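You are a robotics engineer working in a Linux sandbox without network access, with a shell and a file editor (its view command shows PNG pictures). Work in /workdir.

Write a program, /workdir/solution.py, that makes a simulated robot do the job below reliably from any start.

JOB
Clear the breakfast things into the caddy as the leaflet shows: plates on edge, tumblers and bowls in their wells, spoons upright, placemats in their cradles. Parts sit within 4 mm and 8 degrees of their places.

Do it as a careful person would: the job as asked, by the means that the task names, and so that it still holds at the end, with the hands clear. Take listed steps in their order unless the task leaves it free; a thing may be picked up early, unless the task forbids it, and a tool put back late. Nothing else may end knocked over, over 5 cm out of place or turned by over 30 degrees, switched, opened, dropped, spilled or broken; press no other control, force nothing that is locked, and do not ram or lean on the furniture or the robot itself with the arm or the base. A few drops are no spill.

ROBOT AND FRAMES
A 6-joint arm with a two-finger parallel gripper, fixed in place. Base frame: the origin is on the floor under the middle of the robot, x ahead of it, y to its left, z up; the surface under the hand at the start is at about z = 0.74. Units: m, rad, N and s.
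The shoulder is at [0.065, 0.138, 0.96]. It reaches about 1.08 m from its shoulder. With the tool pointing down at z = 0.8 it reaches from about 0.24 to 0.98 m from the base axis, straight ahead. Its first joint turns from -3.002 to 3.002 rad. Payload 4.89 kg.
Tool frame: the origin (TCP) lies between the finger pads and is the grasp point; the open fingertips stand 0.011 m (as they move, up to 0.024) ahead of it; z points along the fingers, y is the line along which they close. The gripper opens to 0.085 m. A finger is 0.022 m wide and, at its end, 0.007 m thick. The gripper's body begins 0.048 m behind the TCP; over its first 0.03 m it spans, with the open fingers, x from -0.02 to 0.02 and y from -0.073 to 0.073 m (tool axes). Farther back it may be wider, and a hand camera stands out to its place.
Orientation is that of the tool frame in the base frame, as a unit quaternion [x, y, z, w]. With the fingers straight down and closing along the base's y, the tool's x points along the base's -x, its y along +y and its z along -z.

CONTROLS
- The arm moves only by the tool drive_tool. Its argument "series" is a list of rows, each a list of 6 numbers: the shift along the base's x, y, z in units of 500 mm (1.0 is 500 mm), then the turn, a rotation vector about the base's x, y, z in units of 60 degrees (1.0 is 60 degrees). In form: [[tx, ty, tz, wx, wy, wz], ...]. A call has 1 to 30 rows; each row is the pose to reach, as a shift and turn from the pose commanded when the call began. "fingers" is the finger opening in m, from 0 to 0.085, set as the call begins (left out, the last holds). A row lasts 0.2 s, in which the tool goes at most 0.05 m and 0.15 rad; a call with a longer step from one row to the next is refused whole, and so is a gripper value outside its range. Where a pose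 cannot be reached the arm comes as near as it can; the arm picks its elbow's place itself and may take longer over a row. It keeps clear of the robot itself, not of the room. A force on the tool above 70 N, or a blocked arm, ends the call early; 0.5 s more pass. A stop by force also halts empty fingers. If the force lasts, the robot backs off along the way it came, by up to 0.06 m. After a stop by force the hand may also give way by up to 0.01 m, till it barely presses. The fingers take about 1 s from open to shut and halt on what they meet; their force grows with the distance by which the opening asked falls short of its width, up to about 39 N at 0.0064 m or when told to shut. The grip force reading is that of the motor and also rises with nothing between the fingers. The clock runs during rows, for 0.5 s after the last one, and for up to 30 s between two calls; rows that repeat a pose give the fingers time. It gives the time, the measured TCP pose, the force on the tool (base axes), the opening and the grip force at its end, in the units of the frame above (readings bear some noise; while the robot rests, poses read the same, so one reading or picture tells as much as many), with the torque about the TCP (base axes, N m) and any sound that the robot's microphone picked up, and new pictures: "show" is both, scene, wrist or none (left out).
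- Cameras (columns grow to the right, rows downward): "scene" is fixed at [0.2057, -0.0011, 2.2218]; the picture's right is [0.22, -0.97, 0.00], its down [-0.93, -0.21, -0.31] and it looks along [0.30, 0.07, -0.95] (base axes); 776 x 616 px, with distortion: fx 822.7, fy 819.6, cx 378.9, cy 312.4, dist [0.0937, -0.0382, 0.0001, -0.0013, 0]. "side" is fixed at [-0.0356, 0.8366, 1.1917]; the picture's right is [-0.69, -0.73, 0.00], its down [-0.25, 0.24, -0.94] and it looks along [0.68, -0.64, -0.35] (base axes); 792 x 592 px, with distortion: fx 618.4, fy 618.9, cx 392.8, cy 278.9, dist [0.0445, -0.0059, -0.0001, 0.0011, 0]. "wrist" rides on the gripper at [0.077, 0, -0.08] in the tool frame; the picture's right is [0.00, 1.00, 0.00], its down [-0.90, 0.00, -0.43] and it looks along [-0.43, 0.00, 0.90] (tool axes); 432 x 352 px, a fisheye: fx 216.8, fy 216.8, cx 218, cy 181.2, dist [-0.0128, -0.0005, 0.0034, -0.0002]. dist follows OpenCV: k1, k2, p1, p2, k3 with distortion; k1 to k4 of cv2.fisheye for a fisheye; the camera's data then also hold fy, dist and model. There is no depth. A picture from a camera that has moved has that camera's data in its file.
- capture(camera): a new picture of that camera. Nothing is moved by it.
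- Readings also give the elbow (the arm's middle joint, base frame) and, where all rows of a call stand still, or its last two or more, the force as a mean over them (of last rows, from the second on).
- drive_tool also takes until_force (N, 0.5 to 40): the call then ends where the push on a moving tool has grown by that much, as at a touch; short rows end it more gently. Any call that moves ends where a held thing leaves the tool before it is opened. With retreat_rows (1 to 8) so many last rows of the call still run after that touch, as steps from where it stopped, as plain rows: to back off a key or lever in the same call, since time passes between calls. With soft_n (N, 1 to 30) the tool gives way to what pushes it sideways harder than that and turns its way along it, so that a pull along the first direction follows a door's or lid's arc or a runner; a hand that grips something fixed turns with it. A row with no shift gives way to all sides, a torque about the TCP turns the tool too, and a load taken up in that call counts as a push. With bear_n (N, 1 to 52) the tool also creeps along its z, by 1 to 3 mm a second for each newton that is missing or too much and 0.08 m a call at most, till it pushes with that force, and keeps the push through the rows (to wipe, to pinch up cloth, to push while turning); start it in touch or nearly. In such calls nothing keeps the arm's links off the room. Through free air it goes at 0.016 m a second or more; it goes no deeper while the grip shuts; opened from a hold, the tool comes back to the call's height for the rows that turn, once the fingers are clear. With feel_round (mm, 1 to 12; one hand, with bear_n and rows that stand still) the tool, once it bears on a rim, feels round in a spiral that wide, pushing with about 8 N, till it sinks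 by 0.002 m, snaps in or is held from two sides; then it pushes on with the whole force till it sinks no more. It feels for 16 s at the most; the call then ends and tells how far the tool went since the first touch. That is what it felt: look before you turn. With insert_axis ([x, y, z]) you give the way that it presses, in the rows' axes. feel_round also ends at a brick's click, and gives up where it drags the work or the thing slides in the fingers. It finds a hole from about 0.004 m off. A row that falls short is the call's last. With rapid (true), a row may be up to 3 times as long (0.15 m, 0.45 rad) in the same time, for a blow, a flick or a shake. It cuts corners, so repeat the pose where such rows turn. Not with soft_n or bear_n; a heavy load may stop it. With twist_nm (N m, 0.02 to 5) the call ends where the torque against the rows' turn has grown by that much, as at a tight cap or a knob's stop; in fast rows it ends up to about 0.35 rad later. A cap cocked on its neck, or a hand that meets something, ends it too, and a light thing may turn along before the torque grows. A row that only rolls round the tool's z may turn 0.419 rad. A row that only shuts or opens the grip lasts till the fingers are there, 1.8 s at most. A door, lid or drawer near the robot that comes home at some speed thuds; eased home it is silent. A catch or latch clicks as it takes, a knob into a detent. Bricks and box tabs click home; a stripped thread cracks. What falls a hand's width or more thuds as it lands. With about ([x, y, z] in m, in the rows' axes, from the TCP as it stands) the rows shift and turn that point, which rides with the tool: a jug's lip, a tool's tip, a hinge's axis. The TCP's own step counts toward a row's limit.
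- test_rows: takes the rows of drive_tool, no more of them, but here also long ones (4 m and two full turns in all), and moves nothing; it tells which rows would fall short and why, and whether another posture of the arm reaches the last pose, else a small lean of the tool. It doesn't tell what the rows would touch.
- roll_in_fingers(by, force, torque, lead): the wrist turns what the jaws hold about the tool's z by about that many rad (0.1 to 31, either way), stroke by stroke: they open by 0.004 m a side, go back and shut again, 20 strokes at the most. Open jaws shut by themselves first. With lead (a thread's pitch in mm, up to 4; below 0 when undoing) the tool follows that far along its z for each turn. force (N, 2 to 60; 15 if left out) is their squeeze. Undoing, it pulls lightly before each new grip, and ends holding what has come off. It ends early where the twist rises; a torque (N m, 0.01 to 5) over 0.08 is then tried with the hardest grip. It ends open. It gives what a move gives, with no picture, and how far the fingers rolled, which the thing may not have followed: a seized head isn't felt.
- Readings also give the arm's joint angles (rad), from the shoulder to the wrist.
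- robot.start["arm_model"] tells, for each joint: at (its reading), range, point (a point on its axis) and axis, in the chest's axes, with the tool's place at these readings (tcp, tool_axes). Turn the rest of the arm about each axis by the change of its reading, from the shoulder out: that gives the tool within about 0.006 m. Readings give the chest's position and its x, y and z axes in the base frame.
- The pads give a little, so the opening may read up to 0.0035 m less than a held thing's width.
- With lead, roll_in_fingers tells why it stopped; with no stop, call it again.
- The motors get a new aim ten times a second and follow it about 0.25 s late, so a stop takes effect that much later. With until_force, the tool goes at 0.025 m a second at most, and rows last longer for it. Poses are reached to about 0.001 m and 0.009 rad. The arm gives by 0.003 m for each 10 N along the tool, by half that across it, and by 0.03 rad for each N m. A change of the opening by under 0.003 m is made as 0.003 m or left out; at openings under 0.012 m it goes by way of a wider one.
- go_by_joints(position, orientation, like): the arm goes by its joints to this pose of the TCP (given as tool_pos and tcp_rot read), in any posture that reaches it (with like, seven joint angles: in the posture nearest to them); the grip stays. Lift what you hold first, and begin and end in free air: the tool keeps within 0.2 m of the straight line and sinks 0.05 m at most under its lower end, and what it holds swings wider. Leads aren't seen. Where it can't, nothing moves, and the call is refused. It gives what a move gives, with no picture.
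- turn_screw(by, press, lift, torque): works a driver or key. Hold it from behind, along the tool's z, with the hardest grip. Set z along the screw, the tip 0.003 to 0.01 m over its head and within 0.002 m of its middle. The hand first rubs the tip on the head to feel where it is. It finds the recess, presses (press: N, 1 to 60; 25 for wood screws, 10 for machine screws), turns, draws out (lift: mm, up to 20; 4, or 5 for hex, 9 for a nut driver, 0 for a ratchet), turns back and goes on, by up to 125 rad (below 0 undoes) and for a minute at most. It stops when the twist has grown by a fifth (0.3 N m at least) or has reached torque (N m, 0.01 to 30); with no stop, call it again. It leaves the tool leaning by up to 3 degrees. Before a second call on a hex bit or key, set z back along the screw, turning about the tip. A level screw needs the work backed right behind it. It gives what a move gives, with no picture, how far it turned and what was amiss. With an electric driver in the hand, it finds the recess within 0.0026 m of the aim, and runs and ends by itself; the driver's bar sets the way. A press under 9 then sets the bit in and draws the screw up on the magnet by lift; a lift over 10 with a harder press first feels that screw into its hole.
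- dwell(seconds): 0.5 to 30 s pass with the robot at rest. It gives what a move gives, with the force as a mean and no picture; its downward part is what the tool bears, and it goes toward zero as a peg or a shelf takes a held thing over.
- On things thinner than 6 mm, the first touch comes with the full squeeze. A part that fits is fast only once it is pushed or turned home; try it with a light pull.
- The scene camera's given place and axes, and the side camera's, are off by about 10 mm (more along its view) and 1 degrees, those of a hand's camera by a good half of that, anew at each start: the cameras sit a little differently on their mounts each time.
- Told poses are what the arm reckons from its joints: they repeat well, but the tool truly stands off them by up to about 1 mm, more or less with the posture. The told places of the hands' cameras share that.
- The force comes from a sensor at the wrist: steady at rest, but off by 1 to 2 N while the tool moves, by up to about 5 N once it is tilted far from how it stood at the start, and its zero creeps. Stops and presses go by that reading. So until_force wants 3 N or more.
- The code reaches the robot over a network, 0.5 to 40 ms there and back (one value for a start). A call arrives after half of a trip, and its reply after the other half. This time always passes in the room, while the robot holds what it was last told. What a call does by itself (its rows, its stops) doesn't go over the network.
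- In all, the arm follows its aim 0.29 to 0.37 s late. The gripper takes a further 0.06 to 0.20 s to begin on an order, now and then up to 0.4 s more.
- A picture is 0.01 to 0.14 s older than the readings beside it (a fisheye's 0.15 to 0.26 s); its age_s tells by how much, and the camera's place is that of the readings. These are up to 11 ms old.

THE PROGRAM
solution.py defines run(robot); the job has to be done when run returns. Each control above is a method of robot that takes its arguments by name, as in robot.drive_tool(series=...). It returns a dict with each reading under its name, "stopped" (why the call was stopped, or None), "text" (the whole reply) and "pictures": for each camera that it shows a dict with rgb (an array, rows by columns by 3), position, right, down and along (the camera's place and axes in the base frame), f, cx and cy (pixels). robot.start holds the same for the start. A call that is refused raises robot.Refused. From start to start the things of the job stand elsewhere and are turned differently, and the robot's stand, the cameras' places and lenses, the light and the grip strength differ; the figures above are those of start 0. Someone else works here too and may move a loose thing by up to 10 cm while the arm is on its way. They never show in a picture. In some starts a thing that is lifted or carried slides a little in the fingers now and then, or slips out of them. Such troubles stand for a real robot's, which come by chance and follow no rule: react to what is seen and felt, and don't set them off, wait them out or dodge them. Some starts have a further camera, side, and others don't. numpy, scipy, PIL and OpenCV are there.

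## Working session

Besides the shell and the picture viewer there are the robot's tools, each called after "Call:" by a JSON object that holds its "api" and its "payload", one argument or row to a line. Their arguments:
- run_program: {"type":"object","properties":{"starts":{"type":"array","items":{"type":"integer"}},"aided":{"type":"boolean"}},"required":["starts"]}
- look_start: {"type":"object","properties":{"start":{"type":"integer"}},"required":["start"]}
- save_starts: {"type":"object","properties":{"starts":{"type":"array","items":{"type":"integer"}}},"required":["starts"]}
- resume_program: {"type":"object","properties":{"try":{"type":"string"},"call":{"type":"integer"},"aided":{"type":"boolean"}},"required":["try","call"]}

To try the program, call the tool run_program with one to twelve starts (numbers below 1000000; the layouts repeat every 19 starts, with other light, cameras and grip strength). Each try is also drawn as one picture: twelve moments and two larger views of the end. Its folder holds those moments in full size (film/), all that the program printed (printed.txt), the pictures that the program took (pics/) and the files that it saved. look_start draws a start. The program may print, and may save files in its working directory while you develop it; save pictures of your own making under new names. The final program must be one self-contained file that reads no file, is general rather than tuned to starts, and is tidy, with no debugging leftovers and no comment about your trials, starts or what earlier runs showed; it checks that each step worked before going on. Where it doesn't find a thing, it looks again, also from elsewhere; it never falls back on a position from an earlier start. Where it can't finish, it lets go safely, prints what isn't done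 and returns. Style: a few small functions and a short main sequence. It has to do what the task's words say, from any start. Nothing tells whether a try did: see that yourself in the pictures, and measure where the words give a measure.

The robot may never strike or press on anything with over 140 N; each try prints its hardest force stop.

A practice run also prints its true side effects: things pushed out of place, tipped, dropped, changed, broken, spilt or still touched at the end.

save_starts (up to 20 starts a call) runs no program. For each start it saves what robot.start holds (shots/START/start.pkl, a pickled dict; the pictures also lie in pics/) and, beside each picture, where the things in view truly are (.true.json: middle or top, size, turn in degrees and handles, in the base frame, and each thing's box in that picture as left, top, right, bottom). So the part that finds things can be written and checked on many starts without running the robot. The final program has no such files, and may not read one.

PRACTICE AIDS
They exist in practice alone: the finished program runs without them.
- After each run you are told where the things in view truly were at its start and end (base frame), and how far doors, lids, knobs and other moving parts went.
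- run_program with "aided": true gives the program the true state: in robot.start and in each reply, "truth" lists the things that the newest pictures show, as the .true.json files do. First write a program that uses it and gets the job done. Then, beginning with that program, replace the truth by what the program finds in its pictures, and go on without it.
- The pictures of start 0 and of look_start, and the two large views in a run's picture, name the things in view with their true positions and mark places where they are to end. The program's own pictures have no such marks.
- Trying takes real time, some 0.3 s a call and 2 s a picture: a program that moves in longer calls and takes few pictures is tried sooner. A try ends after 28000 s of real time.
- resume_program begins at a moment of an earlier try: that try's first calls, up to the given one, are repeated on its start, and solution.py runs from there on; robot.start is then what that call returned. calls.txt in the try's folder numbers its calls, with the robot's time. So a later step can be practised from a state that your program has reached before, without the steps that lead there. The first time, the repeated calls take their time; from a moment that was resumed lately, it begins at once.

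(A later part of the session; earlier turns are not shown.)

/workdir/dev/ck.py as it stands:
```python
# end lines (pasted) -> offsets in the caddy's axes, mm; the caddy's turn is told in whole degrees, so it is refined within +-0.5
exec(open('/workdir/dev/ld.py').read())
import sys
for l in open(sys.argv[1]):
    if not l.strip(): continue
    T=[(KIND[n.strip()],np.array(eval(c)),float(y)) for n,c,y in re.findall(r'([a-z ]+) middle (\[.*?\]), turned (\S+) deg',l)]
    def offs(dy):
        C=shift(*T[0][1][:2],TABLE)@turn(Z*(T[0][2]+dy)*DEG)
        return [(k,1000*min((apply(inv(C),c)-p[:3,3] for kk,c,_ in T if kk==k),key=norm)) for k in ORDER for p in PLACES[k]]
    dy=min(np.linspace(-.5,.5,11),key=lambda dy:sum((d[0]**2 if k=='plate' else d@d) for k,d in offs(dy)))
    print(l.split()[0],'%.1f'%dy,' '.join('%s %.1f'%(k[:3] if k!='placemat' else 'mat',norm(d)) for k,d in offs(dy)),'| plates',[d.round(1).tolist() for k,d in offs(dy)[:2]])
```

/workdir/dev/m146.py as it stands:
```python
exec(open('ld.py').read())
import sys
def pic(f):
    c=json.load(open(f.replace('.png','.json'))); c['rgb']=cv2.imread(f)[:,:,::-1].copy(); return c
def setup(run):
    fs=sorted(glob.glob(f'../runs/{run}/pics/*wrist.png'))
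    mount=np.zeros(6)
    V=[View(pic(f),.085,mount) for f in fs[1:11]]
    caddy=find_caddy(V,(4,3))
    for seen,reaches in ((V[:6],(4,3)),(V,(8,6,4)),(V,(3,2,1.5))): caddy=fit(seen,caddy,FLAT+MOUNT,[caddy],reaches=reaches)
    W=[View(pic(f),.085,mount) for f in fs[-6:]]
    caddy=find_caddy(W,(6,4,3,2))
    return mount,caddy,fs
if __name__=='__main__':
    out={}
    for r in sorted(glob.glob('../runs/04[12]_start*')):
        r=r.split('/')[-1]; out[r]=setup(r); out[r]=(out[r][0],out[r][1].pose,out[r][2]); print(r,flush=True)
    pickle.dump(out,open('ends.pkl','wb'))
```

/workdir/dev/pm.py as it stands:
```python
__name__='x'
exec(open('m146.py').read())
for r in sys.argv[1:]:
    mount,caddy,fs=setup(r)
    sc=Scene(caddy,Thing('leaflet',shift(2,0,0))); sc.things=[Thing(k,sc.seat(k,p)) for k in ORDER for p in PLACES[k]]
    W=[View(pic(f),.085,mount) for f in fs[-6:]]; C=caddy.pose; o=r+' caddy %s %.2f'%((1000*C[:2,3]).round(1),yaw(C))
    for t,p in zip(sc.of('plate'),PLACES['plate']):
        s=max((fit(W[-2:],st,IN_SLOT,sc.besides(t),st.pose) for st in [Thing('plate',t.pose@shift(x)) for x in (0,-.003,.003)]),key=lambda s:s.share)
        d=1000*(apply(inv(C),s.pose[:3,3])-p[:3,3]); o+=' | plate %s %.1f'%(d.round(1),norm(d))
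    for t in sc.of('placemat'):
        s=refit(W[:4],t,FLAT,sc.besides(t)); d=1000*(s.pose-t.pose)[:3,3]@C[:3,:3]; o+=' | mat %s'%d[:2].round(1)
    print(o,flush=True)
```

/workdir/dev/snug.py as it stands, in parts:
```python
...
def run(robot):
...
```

```bash
cd /workdir/dev; cat > e061.txt <<'E'
157 : clearing caddy middle [0.608, 0.12, 0.784], turned -90.0 degrees; breakfast plate middle [0.717, 0.206, 0.841], turned 82.0 degrees; steel curry bowl middle [0.625, 0.062, 0.771], turned 129.0 degrees; steel tumbler middle [0.702, 0.062, 0.794], turned -81.0 degrees; breakfast spoon middle [0.616, 0.244, 0.824], turned 9.0 degrees; rolled placemat middle [0.502, 0.122, 0.769], turned 90.0 degrees; breakfast plate middle [0.685, 0.205, 0.841], turned 85.0 degrees; steel curry bowl middle [0.624, -0.016, 0.771], turned -91.0 degrees; steel tumbler middle [0.703, -0.016, 0.794], turned -72.0 degrees; breakfast spoon middle [0.615, 0.165, 0.824], turned -1.0 degrees; rolled placemat middle [0.555, 0.122, 0.769], turned 90.0 degrees
170 : clearing caddy middle [0.623, 0.131, 0.784], turned -93.0 degrees; breakfast plate middle [0.737, 0.211, 0.841], turned -95.0 degrees; steel curry bowl middle [0.636, 0.073, 0.771], turned -14.0 degrees; steel tumbler middle [0.716, 0.07, 0.794], turned 71.0 degrees; breakfast spoon middle [0.636, 0.255, 0.824], turned 5.0 degrees; rolled placemat middle [0.518, 0.138, 0.769], turned 87.0 degrees; breakfast plate middle [0.705, 0.212, 0.841], turned 83.0 degrees; steel curry bowl middle [0.631, -0.007, 0.771], turned -100.0 degrees; steel tumbler middle [0.709, -0.01, 0.794], turned -89.0 degrees; breakfast spoon middle [0.634, 0.176, 0.824], turned 1.0 degrees; rolled placemat middle [0.571, 0.133, 0.769], turned 87.0 degrees
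171 : clearing caddy middle [0.636, 0.168, 0.784], turned 175.0 degrees; breakfast plate middle [0.715, 0.084, 0.841], turned 179.0 degrees; steel curry bowl middle [0.578, 0.159, 0.771], turned 22.0 degrees; steel tumbler middle [0.492, 0.086, 0.794], turned -105.0 degrees; breakfast spoon middle [0.681, 0.158, 0.824], turned -86.0 degrees; rolled placemat middle [0.642, 0.221, 0.769], turned -5.0 degrees; breakfast plate middle [0.713, 0.052, 0.841], turned -168.0 degrees; steel curry bowl middle [0.5, 0.164, 0.771], turned -110.0 degrees; steel tumbler middle [0.572, 0.08, 0.794], turned -47.0 degrees; breakfast spoon middle [0.76, 0.149, 0.824], turned -86.0 degrees; rolled placemat middle [0.647, 0.273, 0.769], turned -5.0 degrees
173 : clearing caddy middle [0.635, 0.035, 0.784], turned -89.0 degrees; breakfast plate middle [0.742, 0.123, 0.841], turned -89.0 degrees; steel curry bowl middle [0.651, -0.022, 0.771], turned 150.0 degrees; steel tumbler middle [0.73, -0.022, 0.794], turned -163.0 degrees; breakfast spoon middle [0.639, 0.159, 0.824], turned 11.0 degrees; rolled placemat middle [0.529, 0.032, 0.769], turned 91.0 degrees; breakfast plate middle [0.711, 0.122, 0.841], turned 93.0 degrees; steel curry bowl middle [0.654, -0.101, 0.771], turned -86.0 degrees; steel tumbler middle [0.73, -0.098, 0.794], turned -85.0 degrees; breakfast spoon middle [0.642, 0.079, 0.825], turned 1.0 degrees; rolled placemat middle [0.582, 0.035, 0.769], turned 91.0 degrees
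174 : clearing caddy middle [0.724, 0.024, 0.784], turned -91.0 degrees; breakfast plate middle [0.834, 0.107, 0.841], turned -88.0 degrees; steel curry bowl middle [0.739, -0.033, 0.771], turned -37.0 degrees; steel tumbler middle [0.817, -0.034, 0.794], turned 153.0 degrees; breakfast spoon middle [0.733, 0.148, 0.824], turned 8.0 degrees; rolled placemat middle [0.617, 0.023, 0.77], turned -91.0 degrees; breakfast plate middle [0.802, 0.108, 0.841], turned -90.0 degrees; steel curry bowl middle [0.738, -0.112, 0.771], turned -98.0 degrees; steel tumbler middle [0.815, -0.113, 0.794], turned -110.0 degrees; breakfast spoon middle [0.732, 0.07, 0.824], turned -6.0 degrees; rolled placemat middle [0.67, 0.026, 0.769], turned 89.0 degrees
176 : clearing caddy middle [0.608, 0.12, 0.784], turned -90.0 degrees; breakfast plate middle [0.717, 0.205, 0.841], turned 84.0 degrees; steel curry bowl middle [0.623, 0.062, 0.771], turned 117.0 degrees; steel tumbler middle [0.702, 0.061, 0.794], turned -81.0 degrees; breakfast spoon middle [0.615, 0.244, 0.824], turned 8.0 degrees; rolled placemat middle [0.503, 0.12, 0.769], turned 90.0 degrees; breakfast plate middle [0.685, 0.205, 0.841], turned 84.0 degrees; steel curry bowl middle [0.624, -0.017, 0.771], turned -91.0 degrees; steel tumbler middle [0.701, -0.016, 0.794], turned -72.0 degrees; breakfast spoon middle [0.616, 0.165, 0.824], turned 5.0 degrees; rolled placemat middle [0.555, 0.122, 0.769], turned 90.0 degrees
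E
python3 ck.py e061.txt; python3 pm.py 060_start187 060_start182 061_start170 061_start174
```

```text
157 -0.1 pla 2.8 pla 2.6 tum 0.5 tum 1.4 bow 1.2 bow 0.5 spo 0.9 spo 0.6 mat 2.1 mat 1.9 | plates [[-1.2, 2.4, -0.8], [-0.1, 2.5, -0.8]]
170 0.0 pla 3.5 pla 3.4 tum 2.5 tum 0.8 bow 0.3 bow 1.4 spo 0.7 spo 1.9 mat 1.9 mat 1.6 | plates [[-0.9, 3.3, -0.8], [-0.2, 3.2, -0.8]]
171 0.0 pla 3.2 pla 2.7 tum 1.6 tum 0.4 bow 2.1 bow 1.2 spo 1.3 spo 1.6 mat 1.5 mat 1.8 | plates [[-1.8, 2.4, -0.8], [-1.0, 2.4, -0.8]]
173 0.1 pla 2.6 pla 3.4 tum 1.4 tum 2.2 bow 1.1 bow 0.4 spo 1.0 spo 1.2 mat 1.3 mat 1.1 | plates [[-0.9, 2.3, -0.8], [-0.5, 3.3, -0.8]]
174 0.2 pla 2.6 pla 2.5 tum 0.9 tum 1.3 bow 0.8 bow 0.6 spo 0.5 spo 1.7 mat 1.3 mat 2.9 | plates [[0.5, 2.4, -0.8], [-0.1, 2.4, -0.8]]
176 -0.2 pla 2.5 pla 2.5 tum 1.2 tum 0.9 bow 0.9 bow 0.8 spo 0.8 spo 1.0 mat 2.0 mat 0.8 | plates [[-0.4, 2.3, -0.8], [-0.3, 2.3, -0.8]]
060_start187 caddy [605.1 123.1] -91.80 | plate [-0.3  3.5 -0. ] 3.6 | plate [ 0.1  3.1 -0. ] 3.1 | mat [-0.7  0.7] | mat [ 0.4 -0.4]
060_start182 caddy [492.1  81.3] 88.13 | plate [-1.2  3.3 -0. ] 3.5 | plate [-0.   2.4  0. ] 2.4 | mat [-1.2  0.8] | mat [0.9 0.4]
061_start170 caddy [622.3 130.5] -93.31 | plate [-1.   3.6 -0. ] 3.7 | plate [ 0.2  3.3 -0. ] 3.3 | mat [1.1 1.5] | mat [-1.1  0.3]
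061_start174 caddy [723.9  24.7] -91.03 | plate [-0.1  3.3 -0. ] 3.3 | plate [ 0.2  3.5 -0. ] 3.5 | mat [-0.9  0.5] | mat [ 3.  -1.5]
```

View /workdir/runs/060_start187/film.png

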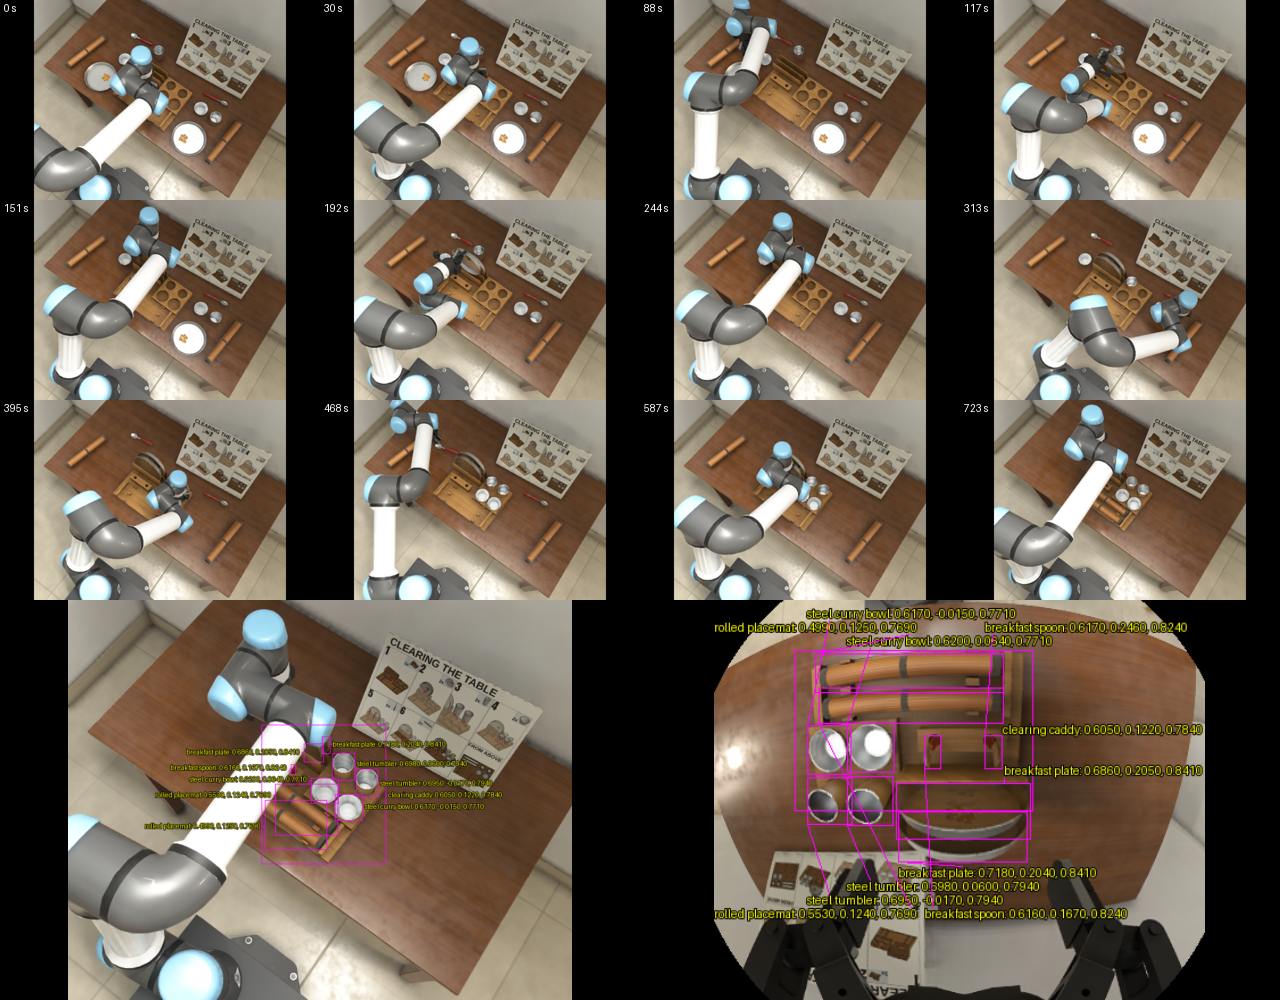

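```bash
cd /workdir/dev; sed -n 40,80p snug.py; grep -l "set short" ../runs/*/trace.txt; for f in $(grep -l "set short" ../runs/*/trace.txt); do grep -E "^Not" $f | cut -c1-200; done; cat > /tmp/a.py <<'E'
exec(open('/workdir/dev/ld.py').read())
# feasible range of the plates' offsets, given the rounding of the told numbers
rng=np.random.default_rng(0)
n=200000
cx,cy,a=0.605+rng.uniform(-5e-4,5e-4,n),0.122+rng.uniform(-5e-4,5e-4,n),np.radians(-92+rng.uniform(-.5,.5,n))
for p,y0 in (((0.718,0.204),.1064),((0.686,0.205),.0744)):
    dx,dy=p[0]+rng.uniform(-5e-4,5e-4,n)-cx,p[1]+rng.uniform(-5e-4,5e-4,n)-cy
    y=(-np.sin(a)*dx+np.cos(a)*dy-y0)*1000; print(np.percentile(y,[0.5,5,50,95]))
ys=[]
for f in ('e029','e030','e034','e036','e041','e042','e047','e050','e060','e061'):
    import subprocess
    for l in subprocess.run(['python3','ck.py',f+'.txt'],capture_output=True,text=True).stdout.splitlines():
        ys+=[(int(l.split()[0].strip(':'))%19 if l.split()[0].strip(':').isdigit() else -1,d[1]) for d in eval(l.split('plates')[1])]
ys=np.array([y for y in ys if abs(y[1])<8]); print(len(ys),ys[:,1].mean(),ys[:,1].std())
for s in range(19): print(s,ys[ys[:,0]==s,1])
E
python3 /tmp/a.py
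```

```text
            if t.aspect == "racked":
                p = min(PLACES["plate"], key=lambda p: norm((t.pose - C @ p)[:3, 3]))
                d = 1000 * (apply(inv(C), t.pose[:3, 3]) - p[:3, 3])
                tr = min((1000 * (apply(inv(C), u["centre"]) - p[:3, 3]) for u in robot.truth if "plate" in u["name"]), key=norm)
                out.append("%s x %.1f y %.1f lean %.1f true %.1f %.1f" % ("back" if p is back else "front", d[0], d[1], np.degrees(t.pose[2, 2]), tr[0], tr[1]))
        print("Not", tag, " | ".join(sorted(out)))

    def put(place, name):
        dy, tilt = VARIANTS[name]
        SNUG[0] = shift(z=-dy) @ turn(X * tilt)
        thing = next((t for t in scene.of("plate") if t.resting), None)
        if thing is None:
            return True
        others = scene.besides(thing)
        relocate(hand, scene, thing, [scene.caddy.pose @ place], others)
        return thing.aspect == "racked"

    def take(place):
        thing = next((t for t in scene.of("plate") if scene.misfit(t, place) < 7), None)
        if thing is not None:
            print("Not out", relocate(hand, scene, thing, [], scene.besides(thing)), thing.pose[:3, 3].round(2))
        return True

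    for i, name in enumerate(list(rng.permutation(list(VARIANTS))) * 2):
        persist(hand, scene, lambda _: put(back, name))
        say("%d%s1" % (i, name))
        robot.dwell(seconds=30)
        say("%d%s1w" % (i, name))
        persist(hand, scene, lambda _: put(front, name))
        say("%d%s2" % (i, name))
        persist(hand, scene, lambda _: take(front))
        persist(hand, scene, lambda _: take(back))
../runs/051_start153/trace.txt
../runs/051_start160/trace.txt
../runs/051_start162/trace.txt
../runs/052_start153/trace.txt
../runs/052_start160/trace.txt
../runs/055_start150/trace.txt
../runs/055_start160/trace.txt
../runs/055_start163/trace.txt
Not 0B1 back x 0.3 y 2.7 lean 0.9 true 0.5 1.3
Not 0B1w back x -0.2 y 2.9 lean 0.8 true 0.5 1.3
Not 0B2 back x -0.4 y 2.8 lean 0.3 true 0.1 1.2 | front x 1.2 y 2.1 lean 0.3 true 1.9 1.1
Not out True [ 0.57 -0.24  0.75]
Not 1C1 back x -1.5 y 2.7 lean 1.3 true -1.1 2.1
Not 1C1w back x -1.5 y 2.6 lean 1.2 true -1.1 2.1
Not 1C2 back x -1.7 y 2.8 lean 1.1 true -1.1 2.1
Not out True [ 0.57 -0.24  0.75]
Not 2A1 back x -3.0 y 2.9 lean 3.4 true -2.3 2.9
Not 2A1w back x -2.8 y 3.1 lean 3.2 true -2.3 2.9
Not 2A2 back x -3.1 y 2.8 lean 3.4 true -2.3 2.9
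Not out True [ 0.57 -0.24  0.75]
Not 3B1 back x -2.1 y 2.2 lean 1.6 true -1.1 2.1
Not 3B1w back x -2.3 y 2.8 lean 1.6 true -1.1 2.1
Not 3B2 back x -2.7 y 2.4 lean 1.6 true -1.1 2.1
Not out True [ 0.57 -0.24  0.75]
Not 4C1 
Not 4C1w 
Not 4C2 
Not 5A1 
Not 5A1w 
Not 5A2 
Not 0B1 back x 0.3 y 2.1 lean 2.9 true 0.9 2.3
Not 0B1w back x 0.2 y 2.1 lean 2.9 true 0.9 2.3
Not 0B2 back x 0.4 y 2.9 lean 2.2 true 0.9 2.3 | front x 1.7 y 2.8 lean 2.9 true 2.1 3.0
Not out True [0.42 0.18 0.75]
Not out True [ 0.48 -0.3   0.75]
Not 1C1 back x 1.6 y 1.8 lean 1.2 true 2.9 1.8
Not 1C1w back x 1.9 y 1.3 lean 1.3 true 2.9 1.8
Not 1C2 back x 2.0 y 2.4 lean 0.6 true 2.9 1.8 | front x 1.5 y 3.0 lean 2.7 true 2.1 3.0
Not out True [0.42 0.18 0.75]
Not out True [ 0.48 -0.3   0.75]
Not 2A1 back x 1.1 y 2.1 lean 2.9 true 2.2 3.0
Not 2A1w back x 1.1 y 2.2 lean 2.9 true 2.2 3.0
Not 2A2 back x 1.4 y 2.9 lean 2.2 true 2.2 3.0 | front x 1.1 y 2.9 lean 2.6 true 2.1 3.0
Not out True [0.48 0.21 0.75]
Not out True [ 0.48 -0.3   0.75]
Not 3B1 back x -0.4 y 2.1 lean 3.1 true -0.0 2.5
Not 3B1w back x -0.2 y 2.1 lean 3.1 true -0.0 2.5
Not 3B2 back x -1.1 y 3.2 lean 2.5 true -1.1 2.9 | front x 0.2 y 2.9 lean 1.4 true -0.1 2.7
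Not out True [0.48 0.21 0.75]
Not out True [ 0.48 -0.3   0.75]
Not 4C1 back x -2.7 y 1.9 lean 2.0 true -2.3 2.2
Not 4C1w back x -2.6 y 1.8 lean 1.7 true -2.3 2.2
Not 4C2 back x -2.6 y 2.6 lean 1.4 true -2.3 2.2 | front x 0.8 y 2.9 lean 2.8 true 1.1 3.4
Not out True [0.42 0.18 0.75]
Not out True [ 0.48 -0.3   0.75]
Not 5A1 back x -0.8 y 2.3 lean 3.1 true -0.1 2.7
Not 5A1w back x -0.8 y 2.6 lean 3.1 true -0.1 2.7
Not 5A2 back x -0.8 y 3.1 lean 2.6 true -0.1 2.7 | front x 0.1 y 2.9 lean 2.9 true 1.1 3.4
Not out True [0.42 0.18 0.75]
Not out True [ 0.48 -0.3   0.75]
Not 0B1 back x -0.6 y 3.3 lean 2.9 true -1.1 2.5
Not 0B1w back x -0.3 y 2.9 lean 2.9 true -1.1 2.5
Not 0B2 back x -0.8 y 3.6 lean 2.4 true -1.1 2.5 | front x -0.1 y 2.6 lean 0.6 true -0.3 2.5
Not 1C1 
Not 1C1w 
Not 1C2 
Not 2A1 
Not 2A1w 
Not 2A2 
Not 3B1 
Not 3B1w 
Not 3B2 
Not 4C1 
Not 4C1w 
Not 4C2 
Not 5A1 
Not 5A1w 
Not 5A2 
Not 1 back x 3.6 y 2.6 lean 0.9 true 4.2 2.2
Not 2 back x 3.9 y 2.6 lean 0.5 true 4.2 2.2 | front x 1.3 y 2.5 lean 0.7 true 2.0 1.2
Not   roll -5.7 False short 4.2 F 0.0 [0.5 0.2 0.3] [ 0.3 -0.4  1.5]
Not 0 back to -1.8: back x -1.1 y 3.6 lean 2.7 true 0.2 2.2 | front x 1.2 y 2.8 lean 0.8 true 2.0 1.2
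Not   roll -0.5 False short 5.5 F 0.0 [ 0.7 -0.3  0.3] [0.1 0.1 2.6]
Not 1 front to 0.7: back x -0.8 y 3.5 lean 2.7 true 0.2 2.2 | front x 0.7 y 2.0 lean 1.4 true 1.0 2.2
Not   roll 0.8 False short 4.5 F -0.2 [0.4 0.6 0.8] [0.4 0.6 2.6]
Not 2 back to 0.0: back x -0.3 y 3.3 lean 2.6 true 0.2 2.2 | front x 0.6 y 2.4 lean 0.9 true 1.0 2.2
Not   roll -0.6 False short 5.3 F 0.2 [0.4 1.  1. ] [0.  0.1 2.3]
Not 3 front to 0.0: back x -0.3 y 3.7 lean 2.6 true 0.2 2.2 | front x 0.2 y 2.4 lean 1.3 true 1.0 2.2
Not   roll 0.3 False short 4.2 F 0.3 [-0.1 -0.2  0.2] [-0.1 -0.3  2.1]
Not 4 back to 0.0: back x -0.3 y 3.6 lean 2.7 true 0.2 2.2 | front x 0.1 y 2.6 lean 1.3 true 1.0 2.2
Not   roll -0.1 False short 5.2 F -0.2 [0.4 1.  0.6] [0.2 0.8 2.3]
Not 5 front to 0.0: back x -0.3 y 3.5 lean 2.7 true 0.2 2.2 | front x 0.3 y 2.6 lean 1.5 true 1.0 2.2
Not   roll 1.6 True short 4.2 F -0.3 [0.6 0.4 0.9] [-0.2  0.1  4. ]
Not 6 back to 1.3: back x 1.5 y 3.4 lean 2.6 true 2.2 2.2 | front x 0.1 y 2.8 lean 1.4 true 1.0 2.2
Not   roll 4.2 True short 5.4 F 0.1 [-0.9 -0.4  0.2] [-0.5  0.5  3.7]
Not 7 front to 4.3: back x 1.3 y 3.4 lean 2.5 true 2.2 2.2 | front x 4.5 y 3.0 lean 1.7 true 5.0 2.2
Not   roll -1.3 True short 4.0 F -0.1 [ 0.4 -0.8  0.3] [-0.6 -1.1  3.5]
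Not 8 back to 0.0: back x -0.2 y 3.2 lean 2.8 true 0.2 2.2 | front x 4.8 y 3.1 lean 1.7 true 5.0 2.2
Not   roll -4.8 True short 5.6 F -0.3 [-0.1  0.1  0.6] [-0.5  0.1  3.6]
Not 9 front to 0.0: back x -0.0 y 2.9 lean 2.7 true 0.2 2.2 | front x -0.9 y 2.6 lean 3.4 true 0.0 2.2
Not   roll 0.0 True short 4.1 F -0.1 [ 1.4 -1.   0.9] [ 0.9 -0.8  4.1]
Not 10 back to 0.0: back x -0.0 y 3.6 lean 2.6 true 0.2 2.2 | front x -0.9 y 3.2 lean 3.5 true 0.0 2.2
Not   roll 0.9 True short 4.8 F -0.1 [-0.4 -0.7  1.1] [-0.7 -0.2  4.4]
Not 11 front to 0.0: back x 0.1 y 3.5 lean 2.5 true 0.2 2.2 | front x -0.1 y 3.2 lean 3.3 true 0.0 2.2
Not 1 back x 2.4 y 1.5 lean 1.5 true 2.7 1.9
Not 2 back x 2.8 y 2.9 lean 1.0 true 2.7 1.9 | front x 1.5 y 2.5 lean 1.3 true 1.7 2.1
Not   roll -5.3 False short 4.9 F 0.3 [0.5 0.4 1.3] [-0.3  0.5  1.8]
Not 0 back to -2.5: back x -2.2 y 3.3 lean 2.8 true -2.1 3.1 | front x 1.3 y 2.3 lean 1.3 true 1.7 2.1
Not   roll 2.0 False short 5.4 F 0.3 [ 0.8  0.3 -0.2] [ 1.1  0.2 -0.7]
Not 1 front to 3.3: back x -2.2 y 3.2 lean 2.7 true -2.1 3.1 | front x 2.4 y 2.4 lean 1.5 true 2.7 1.9
Not   roll 2.2 False short 5.0 F 0.1 [0.  0.  0.3] [ 0.4 -1.5  2.6]
Not 2 back to 0.0: back x -0.3 y 3.3 lean 2.7 true -0.2 2.6 | front x 2.6 y 2.5 lean 1.6 true 3.0 2.8
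Not   roll -2.6 False short 5.3 F 0.4 [-1.   0.8  0.5] [-1.2  0.3  2.5]
Not 3 front to 0.0: back x -0.3 y 3.3 lean 2.7 true -0.2 2.6 | front x 0.1 y 2.6 lean 2.0 true -0.2 2.6
Not   roll 0.3 False short 4.6 F -0.2 [0.  0.1 0.9] [-0.1 -0.1  0.9]
Not 4 back to 0.0: back x 0.0 y 3.4 lean 3.0 true -0.2 2.6 | front x -0.2 y 2.7 lean 2.5 true -0.2 2.6
Not   roll 0.2 False short 5.2 F 0.3 [1.2 0.  0.8] [1.  0.4 0.5]
Not 5 front to 0.0: back x -0.1 y 3.2 lean 2.7 true -0.2 2.6 | front x -0.0 y 2.6 lean 2.2 true -0.2 2.6
Not   roll -4.0 True short 4.8 F 0.3 [0.8 0.3 0.7] [-0.7  0.6  5.1]
Not 6 back to -4.1: back x -4.0 y 3.2 lean 2.8 true -4.3 2.7 | front x 0.2 y 2.6 lean 2.2 true -0.2 2.6
Not   roll -0.2 True short 5.2 F 0.3 [0.5 0.  0.4] [0.6 0.1 5.5]
Not 7 front to -0.0: back x -4.4 y 3.0 lean 2.7 true -4.3 2.7 | front x -0.2 y 2.5 lean 2.2 true -0.2 2.6
Not   roll 4.4 True short 5.2 F 0.2 [-0.3  0.1  1.1] [-0.8  0.5  2.3]
Not 8 back to 0.0: back x 0.4 y 3.5 lean 2.7 true 0.8 2.4 | front x -0.1 y 2.6 lean 2.4 true -0.2 2.6
Not   roll 0.1 True short 5.1 F 0.9 [ 0.2 -0.2 -0.1] [0.4 0.2 5. ]
Not 9 front to 0.0: back x 0.2 y 3.3 lean 2.6 true 0.8 2.4 | front x 0.3 y 2.8 lean 2.9 true 0.8 2.4
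Not   roll -0.2 True short 4.8 F 0.6 [-0.7 -0.9  0.2] [-0.2 -0.5  2.4]
Not 10 back to 0.0: back x 0.3 y 3.4 lean 2.7 true 0.8 2.4 | front x 0.2 y 3.0 lean 2.8 true 0.8 2.4
Not   roll -0.2 True short 5.0 F 0.2 [-0.1  0.4  0.2] [-0.2  0.4  2.9]
Not 11 front to 0.0: back x -0.2 y 3.3 lean 2.7 true 0.8 2.4 | front x -0.2 y 3.0 lean 3.0 true 0.8 2.4
Not b asked -2.3 got -2.7 other -0.4 mode 0.0 short 3.8 F 0.3 0.9 3.5 dz 0.2
Not f asked 4.3 got 4.8 other -0.1 mode 1.2 short 5.3 F 0.6 1.1 2.5 dz -0.5
Not b asked 5.0 got 2.3 other 0.1 mode 2.2 short 4.3 F 0.0 1.0 4.4 dz -0.1
Not f asked -6.1 got -5.3 other 0.4 mode 0.0 short 5.1 F 0.3 1.3 4.1 dz -0.1
Not b asked -2.5 got 0.1 other 0.1 mode 1.2 short 4.3 F 0.1 0.9 2.8 dz -0.2
Not f asked 3.8 got 3.9 other -0.5 mode 2.2 short 5.4 F 0.8 1.2 4.8 dz -0.2
Not b asked -4.2 got -4.0 other 0.1 mode 0.0 short 4.1 F 0.4 1.2 4.2 dz 0.3
Not f asked -4.9 got -5.1 other 0.1 mode 1.2 short 5.3 F 0.2 0.6 3.4 dz -0.2
Not b asked 5.8 got 4.1 other 0.2 mode 2.2 short 4.5 F 0.7 1.0 4.7 dz -0.3
Not f asked 4.4 got 4.4 other -0.2 mode 0.0 short 5.4 F 0.3 1.2 3.2 dz -0.3
Not b asked -2.2 got -1.9 other -0.2 mode 1.2 short 4.2 F 0.3 1.5 3.4 dz -0.1
Not f asked -5.5 got -4.8 other 0.4 mode 2.2 short 5.0 F 0.5 1.5 4.7 dz 0.0
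Not b asked 2.9 got 2.4 other -0.2 mode 0.0 short 4.2 F 0.5 0.9 4.3 dz -0.2
Not f asked 4.4 got 4.6 other 0.2 mode 1.2 short 5.4 F 0.9 1.2 3.3 dz -0.3
Not b asked -4.5 got -4.0 other -0.2 mode 2.2 short 4.1 F 0.8 1.5 5.1 dz 0.3
Not f asked -4.7 got -4.6 other 0.3 mode 0.0 short 5.2 F 1.1 1.6 3.3 dz 0.1
Not b asked 5.4 got 5.1 other -0.1 mode 1.2 short 4.4 F 0.6 1.0 3.2 dz -0.1
Not f asked 4.5 got 3.8 other -0.2 mode 2.2 short 5.3 F 0.3 1.3 4.5 dz -0.1
Not b asked -4.7 got -5.1 other -0.1 mode 0.0 short 5.0 F 0.6 0.9 4.1 dz 0.0
Not f asked -6.2 got -5.7 other 0.2 mode 1.2 short 4.1 F 1.3 0.1 4.8 dz 0.4
Not b asked 4.7 got 4.5 other -0.2 mode 2.2 short 5.0 F 0.0 1.1 5.0 dz 0.0
Not f asked 6.2 got 6.1 other -0.1 mode 0.0 short 4.4 F 0.8 1.1 3.3 dz -0.5
Not b asked -4.1 got -4.5 other 0.1 mode 1.2 short 5.1 F 0.1 0.6 3.2 dz -0.2
Not f asked -5.8 got -5.8 other 0.1 mode 2.2 short 3.9 F 0.3 0.6 8.1 dz 0.1
Not b asked 5.7 got 4.9 other -0.2 mode 0.0 short 5.0 F 0.6 1.1 3.0 dz -0.1
Not f asked 5.5 got 5.6 other -0.2 mode 1.2 short 4.3 F 0.3 1.3 3.4 dz -0.4
Not b asked -3.2 got -3.3 other 0.1 mode 2.2 short 4.7 F 0.1 1.0 5.4 dz 0.2
Not f asked -4.1 got -3.5 other 0.5 mode 0.0 short 3.9 F -0.1 0.0 3.0 dz 0.3
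Not b asked 5.1 got 5.2 other -0.1 mode 1.2 short 5.0 F 0.2 0.9 3.9 dz -0.3
Not f asked 3.9 got 3.8 other -0.4 mode 2.2 short 4.3 F 0.5 0.7 5.3 dz -0.4
Not b asked -5.0 got -5.6 other 0.0 mode 0.0 short 4.8 F 0.0 0.3 5.3 dz -0.1
Not f asked -6.8 got -6.2 other 0.3 mode 1.2 short 3.9 F 0.0 1.1 4.5 dz 0.2
Not b asked 3.8 got 4.1 other 0.2 mode 2.2 short 5.0 F -0.4 1.0 4.7 dz -0.2
Not f asked 4.5 got 4.6 other -0.3 mode 0.0 short 4.4 F 1.1 1.2 3.1 dz -0.4
Not b asked -4.2 got -3.6 other 0.1 mode 1.2 short 4.8 F 0.1 0.8 3.2 dz 0.1
Not f asked -3.1 got -2.7 other 0.2 mode 2.2 short 4.2 F -0.5 1.3 4.3 dz -0.2
Not b asked 3.5 got 2.9 other 0.0 mode 0.0 short 3.4 F 0.2 0.8 2.3 dz 0.4
Not f asked -4.2 got -3.5 other 0.6 mode 1.2 short 4.3 F -0.5 1.0 2.8 dz 0.0
Not b asked -4.3 got -3.1 other -0.3 mode 2.2 short 3.9 F 0.1 1.1 4.6 dz -0.5
Not f asked 5.0 got 4.8 other -0.1 mode 0.0 short 4.7 F 0.5 2.5 5.7 dz -0.5
Not b asked 2.4 got 2.0 other -0.2 mode 1.2 short 3.6 F 0.2 0.7 2.9 dz 0.2
Not f asked -4.3 got -3.7 other -0.2 mode 2.2 short 4.2 F 0.6 1.2 6.2 dz 0.1
Not b asked -2.0 got -1.8 other -0.6 mode 0.0 short 3.9 F 0.0 0.0 4.6 dz -0.5
Not f asked 6.9 got 7.0 other -0.5 mode 1.2 short 4.3 F 0.7 1.1 2.4 dz -0.6
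Not b asked 3.9 got 3.2 other -0.2 mode 2.2 short 3.4 F 0.0 0.5 9.0 dz 0.2
Not f asked -6.4 got -5.9 other 0.8 mode 0.0 short 3.8 F 0.0 0.4 4.7 dz 0.4
Not b asked -5.1 got -3.7 other -0.1 mode 1.2 short 3.9 F -0.3 0.8 2.7 dz -0.3
Not f asked 5.2 got 5.2 other -0.3 mode 2.2 short 4.5 F 0.0 1.2 5.8 dz -0.7
Not b asked 4.5 got 4.5 other 0.1 mode 0.0 short 3.4 F -0.3 0.2 3.0 dz 0.6
Not f asked -4.9 got -4.7 other 0.1 mode 1.2 short 4.0 F 0.1 1.0 4.4 dz 0.0
Not b asked -4.5 got -4.0 other 0.1 mode 2.2 short 3.9 F -0.2 0.2 4.7 dz -0.6
Not f asked 2.9 got 2.2 other -0.3 mode 0.0 short 4.7 F 0.0 1.6 2.6 dz -0.5
Not b asked 3.7 got 3.0 other 0.1 mode 1.2 short 3.5 F 1.0 0.4 5.9 dz 0.3
Not f asked -4.6 got -4.3 other 0.5 mode 2.2 short 4.1 F 0.6 0.7 5.1 dz 0.2
[2.28 2.69 3.67 4.65]
[2.26 2.67 3.65 4.64]
116 2.918103448275862 0.586573794918134
0 [2.5 2.4 2.5 2.3 2.4 2.4]
1 [1.9 1.9 3.  2.  2.2 2.2]
2 [2.5 2.6 3.5 2.5 2.3 3.3]
3 [2.1 2.2 2.  3.  2.4 2.4]
4 [2.7 3.7 2.6 2.6 2.6 2.6]
5 [2.4 2.5 2.2 2.2 2.4 2.5 2.3 2.3]
6 [3.8 3.8 3.5 3.5 3.6 3.7]
7 [2.6 2.4 2.6 2.4 2.6 2.6]
8 [3.4 3.6 3.2 2.9 3.1 3.3]
9 [2.5 2.5 3.7 3.7 3.6 2.6]
10 [3.3 3.2 3.5 3.4 3.6 2.7]
11 [3.1 3.1 2.8 2.8 3.1 3.1 3.2 3.3]
12 [3.5 3.5 2.8 3.8]
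13 [4.  4.  3.  3.  2.5 2.5 2.5 2.4]
14 [2.3 2.3 2.5 2.5]
15 [3.3 2.2 3.  3. ]
16 [4.3 4.3 3.  3.  4.  4. ]
17 [2.6 3.3 3.  2.6 2.3 3.5 3.  2.4]
18 [4.3 4.2 3.1 3.  3.3 3.2]
```

Call:
{"api": "run_program", "payload": {
  "starts": [178,180,181,183,185,186]
}}

```text
start 178: the program ran to its end; ended at 736 s after 323 calls; force stops 0; side effects: none; picture: runs/062_start178/film.png
truly, at the start (base frame, m): clearing caddy middle [0.575, 0.179, 0.784], turned -93.0 degrees; breakfast plate middle [0.525, 0.475, 0.75], turned -90.0 degrees; steel curry bowl middle [0.678, 0.515, 0.759], turned 5.0 degrees; steel tumbler middle [0.849, 0.289, 0.782], turned -167.0 degrees; breakfast spoon middle [0.753, 0.395, 0.746], turned 89.0 degrees; rolled placemat middle [0.566, 0.618, 0.757], turned 3.0 degrees; breakfast plate middle [0.525, -0.135, 0.75], turned -20.0 degrees; steel curry bowl middle [0.688, -0.073, 0.759], turned -90.0 degrees; steel tumbler middle [0.689, -0.181, 0.782], turned -96.0 degrees; breakfast spoon middle [0.76, -0.065, 0.746], turned -91.0 degrees; rolled placemat middle [0.648, -0.334, 0.757], turned -9.0 degrees
truly, at the end (base frame, m): clearing caddy middle [0.575, 0.179, 0.784], turned -93.0 degrees; breakfast plate middle [0.689, 0.257, 0.841], turned -93.0 degrees; steel curry bowl middle [0.587, 0.121, 0.771], turned 2.0 degrees; steel tumbler middle [0.666, 0.117, 0.794], turned -168.0 degrees; breakfast spoon middle [0.591, 0.303, 0.824], turned 5.0 degrees; rolled placemat middle [0.47, 0.186, 0.769], turned 87.0 degrees; breakfast plate middle [0.657, 0.259, 0.841], turned 83.0 degrees; steel curry bowl middle [0.583, 0.042, 0.771], turned -92.0 degrees; steel tumbler middle [0.661, 0.038, 0.794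], turned -94.0 degrees; breakfast spoon middle [0.586, 0.224, 0.824], turned 2.0 degrees; rolled placemat middle [0.522, 0.184, 0.769], turned 86.0 degrees
Looking again: the bowl is not where it was

start 180: the program ran to its end; ended at 722 s after 316 calls; force stops 0; side effects: none; picture: runs/062_start180/film.png
truly, at the start (base frame, m): clearing caddy middle [0.52, -0.022, 0.784], turned -87.0 degrees; breakfast plate middle [0.457, 0.274, 0.75], turned -90.0 degrees; steel curry bowl middle [0.608, 0.231, 0.759], turned -92.0 degrees; steel tumbler middle [0.458, 0.515, 0.782], turned -30.0 degrees; breakfast spoon middle [0.782, 0.23, 0.746], turned 105.0 degrees; rolled placemat middle [0.562, 0.406, 0.757], turned 1.0 degrees; breakfast plate middle [0.442, -0.337, 0.75], turned 173.0 degrees; steel curry bowl middle [0.634, -0.298, 0.759], turned -89.0 degrees; steel tumbler middle [0.521, -0.569, 0.782], turned -9.0 degrees; breakfast spoon middle [0.715, -0.343, 0.746], turned -82.0 degrees; rolled placemat middle [0.533, -0.49, 0.757], turned -2.0 degrees
truly, at the end (base frame, m): clearing caddy middle [0.52, -0.022, 0.784], turned -87.0 degrees; breakfast plate middle [0.626, 0.068, 0.841], turned -88.0 degrees; steel curry bowl middle [0.538, -0.079, 0.771], turned -90.0 degrees; steel tumbler middle [0.616, -0.076, 0.794], turned -18.0 degrees; breakfast spoon middle [0.522, 0.102, 0.824], turned 11.0 degrees; rolled placemat middle [0.414, -0.028, 0.769], turned -88.0 degrees; breakfast plate middle [0.594, 0.066, 0.841], turned 96.0 degrees; steel curry bowl middle [0.542, -0.156, 0.771], turned -83.0 degrees; steel tumbler middle [0.619, -0.153, 0.794], turned -6.0 degrees; breakfast spoon middle [0.524, 0.023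, 0.824], turned 12.0 degrees; rolled placemat middle [0.467, -0.022, 0.769], turned 92.0 degrees
Looking again: stopped in row 30: the held thing left the tool; the commanded pose is now the measured one

start 181: the program ran to its end; ended at 684 s after 303 calls; force stops 0; side effects: none; picture: runs/062_start181/film.png
truly, at the start (base frame, m): clearing caddy middle [0.641, 0.075, 0.784], turned -88.0 degrees; breakfast plate middle [0.572, 0.372, 0.75], turned -95.0 degrees; steel curry bowl middle [0.687, 0.604, 0.759], turned 86.0 degrees; steel tumbler middle [0.897, 0.296, 0.782], turned 131.0 degrees; breakfast spoon middle [0.736, 0.37, 0.746], turned 94.0 degrees; rolled placemat middle [0.625, 0.512, 0.757], turned 0.0 degrees; breakfast plate middle [0.562, -0.225, 0.75], turned -93.0 degrees; steel curry bowl middle [0.735, -0.203, 0.759], turned -72.0 degrees; steel tumbler middle [0.74, -0.301, 0.782], turned -104.0 degrees; breakfast spoon middle [0.821, -0.234, 0.746], turned -93.0 degrees; rolled placemat middle [0.655, -0.407, 0.757], turned 6.0 degrees
truly, at the end (base frame, m): clearing caddy middle [0.641, 0.075, 0.784], turned -88.0 degrees; breakfast plate middle [0.748, 0.163, 0.841], turned -89.0 degrees; steel curry bowl middle [0.659, 0.018, 0.771], turned 85.0 degrees; steel tumbler middle [0.737, 0.019, 0.794], turned 132.0 degrees; breakfast spoon middle [0.645, 0.199, 0.824], turned 12.0 degrees; rolled placemat middle [0.535, 0.072, 0.769], turned -88.0 degrees; breakfast plate middle [0.716, 0.162, 0.841], turned -90.0 degrees; steel curry bowl middle [0.663, -0.062, 0.771], turned -70.0 degrees; steel tumbler middle [0.739, -0.057, 0.794], turned -105.0 degrees; breakfast spoon middle [0.649,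 0.121, 0.824], turned 7.0 degrees; rolled placemat middle [0.588, 0.073, 0.769], turned 92.0 degrees

start 183: the program ran to its end; ended at 742 s after 303 calls; force stops 0; side effects: none; picture: runs/062_start183/film.png
truly, at the start (base frame, m): clearing caddy middle [0.731, 0.068, 0.784], turned -88.0 degrees; breakfast plate middle [0.622, 0.377, 0.75], turned -88.0 degrees; steel curry bowl middle [0.778, 0.352, 0.759], turned -85.0 degrees; steel tumbler middle [0.783, 0.451, 0.782], turned -92.0 degrees; breakfast spoon middle [0.872, 0.384, 0.746], turned 79.0 degrees; rolled placemat middle [0.729, 0.563, 0.757], turned -16.0 degrees; breakfast plate middle [0.6, -0.235, 0.75], turned 89.0 degrees; steel curry bowl middle [0.759, -0.177, 0.759], turned -77.0 degrees; steel tumbler middle [0.776, -0.28, 0.782], turned 28.0 degrees; breakfast spoon middle [0.851, -0.247, 0.746], turned -92.0 degrees; rolled placemat middle [0.71, -0.418, 0.757], turned 17.0 degrees
truly, at the end (base frame, m): clearing caddy middle [0.731, 0.068, 0.784], turned -88.0 degrees; breakfast plate middle [0.838, 0.158, 0.841], turned -98.0 degrees; steel curry bowl middle [0.753, -0.068, 0.771], turned -84.0 degrees; steel tumbler middle [0.827, 0.013, 0.794], turned -89.0 degrees; breakfast spoon middle [0.735, 0.193, 0.824], turned 13.0 degrees; rolled placemat middle [0.626, 0.065, 0.769], turned -88.0 degrees; breakfast plate middle [0.806, 0.157, 0.841], turned 96.0 degrees; steel curry bowl middle [0.75, 0.011, 0.771], turned -89.0 degrees; steel tumbler middle [0.83, -0.065, 0.794], turned 27.0 degrees; breakfast spoon middle [0.736, 0.114, 0.825], turned -142.0 degrees; rolled placemat middle [0.678, 0.068, 0.769], turned 92.0 degrees; leaflet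 middle [1.023, 0.01, 0.873], turned -98.0 degrees

start 185: the program ran to its end; ended at 911 s after 385 calls; force stops 0; side effects: none; picture: runs/062_start185/film.png
truly, at the start (base frame, m): clearing caddy middle [0.658, 0.07, 0.784], turned -90.0 degrees; breakfast plate middle [0.557, 0.36, 0.75], turned 90.0 degrees; steel curry bowl middle [0.713, 0.348, 0.759], turned -85.0 degrees; steel tumbler middle [0.903, 0.305, 0.782], turned -118.0 degrees; breakfast spoon middle [0.805, 0.378, 0.746], turned 79.0 degrees; rolled placemat middle [0.663, 0.556, 0.757], turned 0.0 degrees; breakfast plate middle [0.575, -0.235, 0.75], turned -20.0 degrees; steel curry bowl middle [0.735, -0.185, 0.759], turned -90.0 degrees; steel tumbler middle [0.753, -0.293, 0.782], turned -89.0 degrees; breakfast spoon middle [0.825, -0.261, 0.746], turned -88.0 degrees; rolled placemat middle [0.61, -0.408, 0.757], turned 1.0 degrees
truly, at the end (base frame, m): clearing caddy middle [0.658, 0.07, 0.784], turned -90.0 degrees; breakfast plate middle [0.767, 0.155, 0.841], turned 88.0 degrees; steel curry bowl middle [0.673, 0.013, 0.771], turned -87.0 degrees; steel tumbler middle [0.751, 0.012, 0.794], turned -113.0 degrees; breakfast spoon middle [0.664, 0.194, 0.824], turned 9.0 degrees; rolled placemat middle [0.553, 0.07, 0.769], turned 90.0 degrees; breakfast plate middle [0.735, 0.155, 0.841], turned -90.0 degrees; steel curry bowl middle [0.674, -0.067, 0.771], turned -87.0 degrees; steel tumbler middle [0.751, -0.065, 0.794], turned -91.0 degrees; breakfast spoon middle [0.664, 0.115, 0.824], turned 5.0 degrees; rolled placemat middle [0.605, 0.071, 0.769], turned 90.0 degrees; leaflet middle [0.98, 0.014, 0.873], turned -94.0 degrees
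Looking again: stopped in row 9: the held thing left the tool; the commanded pose is now the measured one
Looking again: the placemat may not be where it was put

start 186: the program ran to its end; ended at 794 s after 338 calls; force stops 0; side effects: none; picture: runs/062_start186/film.png
truly, at the start (base frame, m): clearing caddy middle [0.707, 0.079, 0.784], turned -95.0 degrees; breakfast plate middle [0.575, 0.375, 0.75], turned -90.0 degrees; steel curry bowl middle [0.729, 0.369, 0.759], turned 46.0 degrees; steel tumbler middle [0.92, 0.229, 0.782], turned -57.0 degrees; breakfast spoon middle [0.889, 0.363, 0.746], turned 91.0 degrees; rolled placemat middle [0.648, 0.539, 0.757], turned -14.0 degrees; breakfast plate middle [0.559, -0.236, 0.75], turned 10.0 degrees; steel curry bowl middle [0.74, -0.194, 0.759], turned -90.0 degrees; steel tumbler middle [0.715, -0.296, 0.782], turned -21.0 degrees; breakfast spoon middle [0.867, -0.228, 0.746], turned -94.0 degrees; rolled placemat middle [0.612, -0.422, 0.757], turned -12.0 degrees
truly, at the end (base frame, m): clearing caddy middle [0.707, 0.079, 0.784], turned -95.0 degrees; breakfast plate middle [0.823, 0.155, 0.841], turned -92.0 degrees; steel curry bowl middle [0.719, 0.02, 0.771], turned 39.0 degrees; steel tumbler middle [0.797, 0.014, 0.794], turned -91.0 degrees; breakfast spoon middle [0.724, 0.202, 0.824], turned 4.0 degrees; rolled placemat middle [0.601, 0.087, 0.769], turned -95.0 degrees; breakfast plate middle [0.791, 0.156, 0.841], turned 84.0 degrees; steel curry bowl middle [0.712, -0.059, 0.771], turned -91.0 degrees; steel tumbler middle [0.79, -0.065, 0.794], turned -27.0 degrees; breakfast spoon middle [0.719, 0.124, 0.825], turned 103.0 degrees; rolled placemat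 middle [0.654, 0.083, 0.769], turned 86.0 degrees
```

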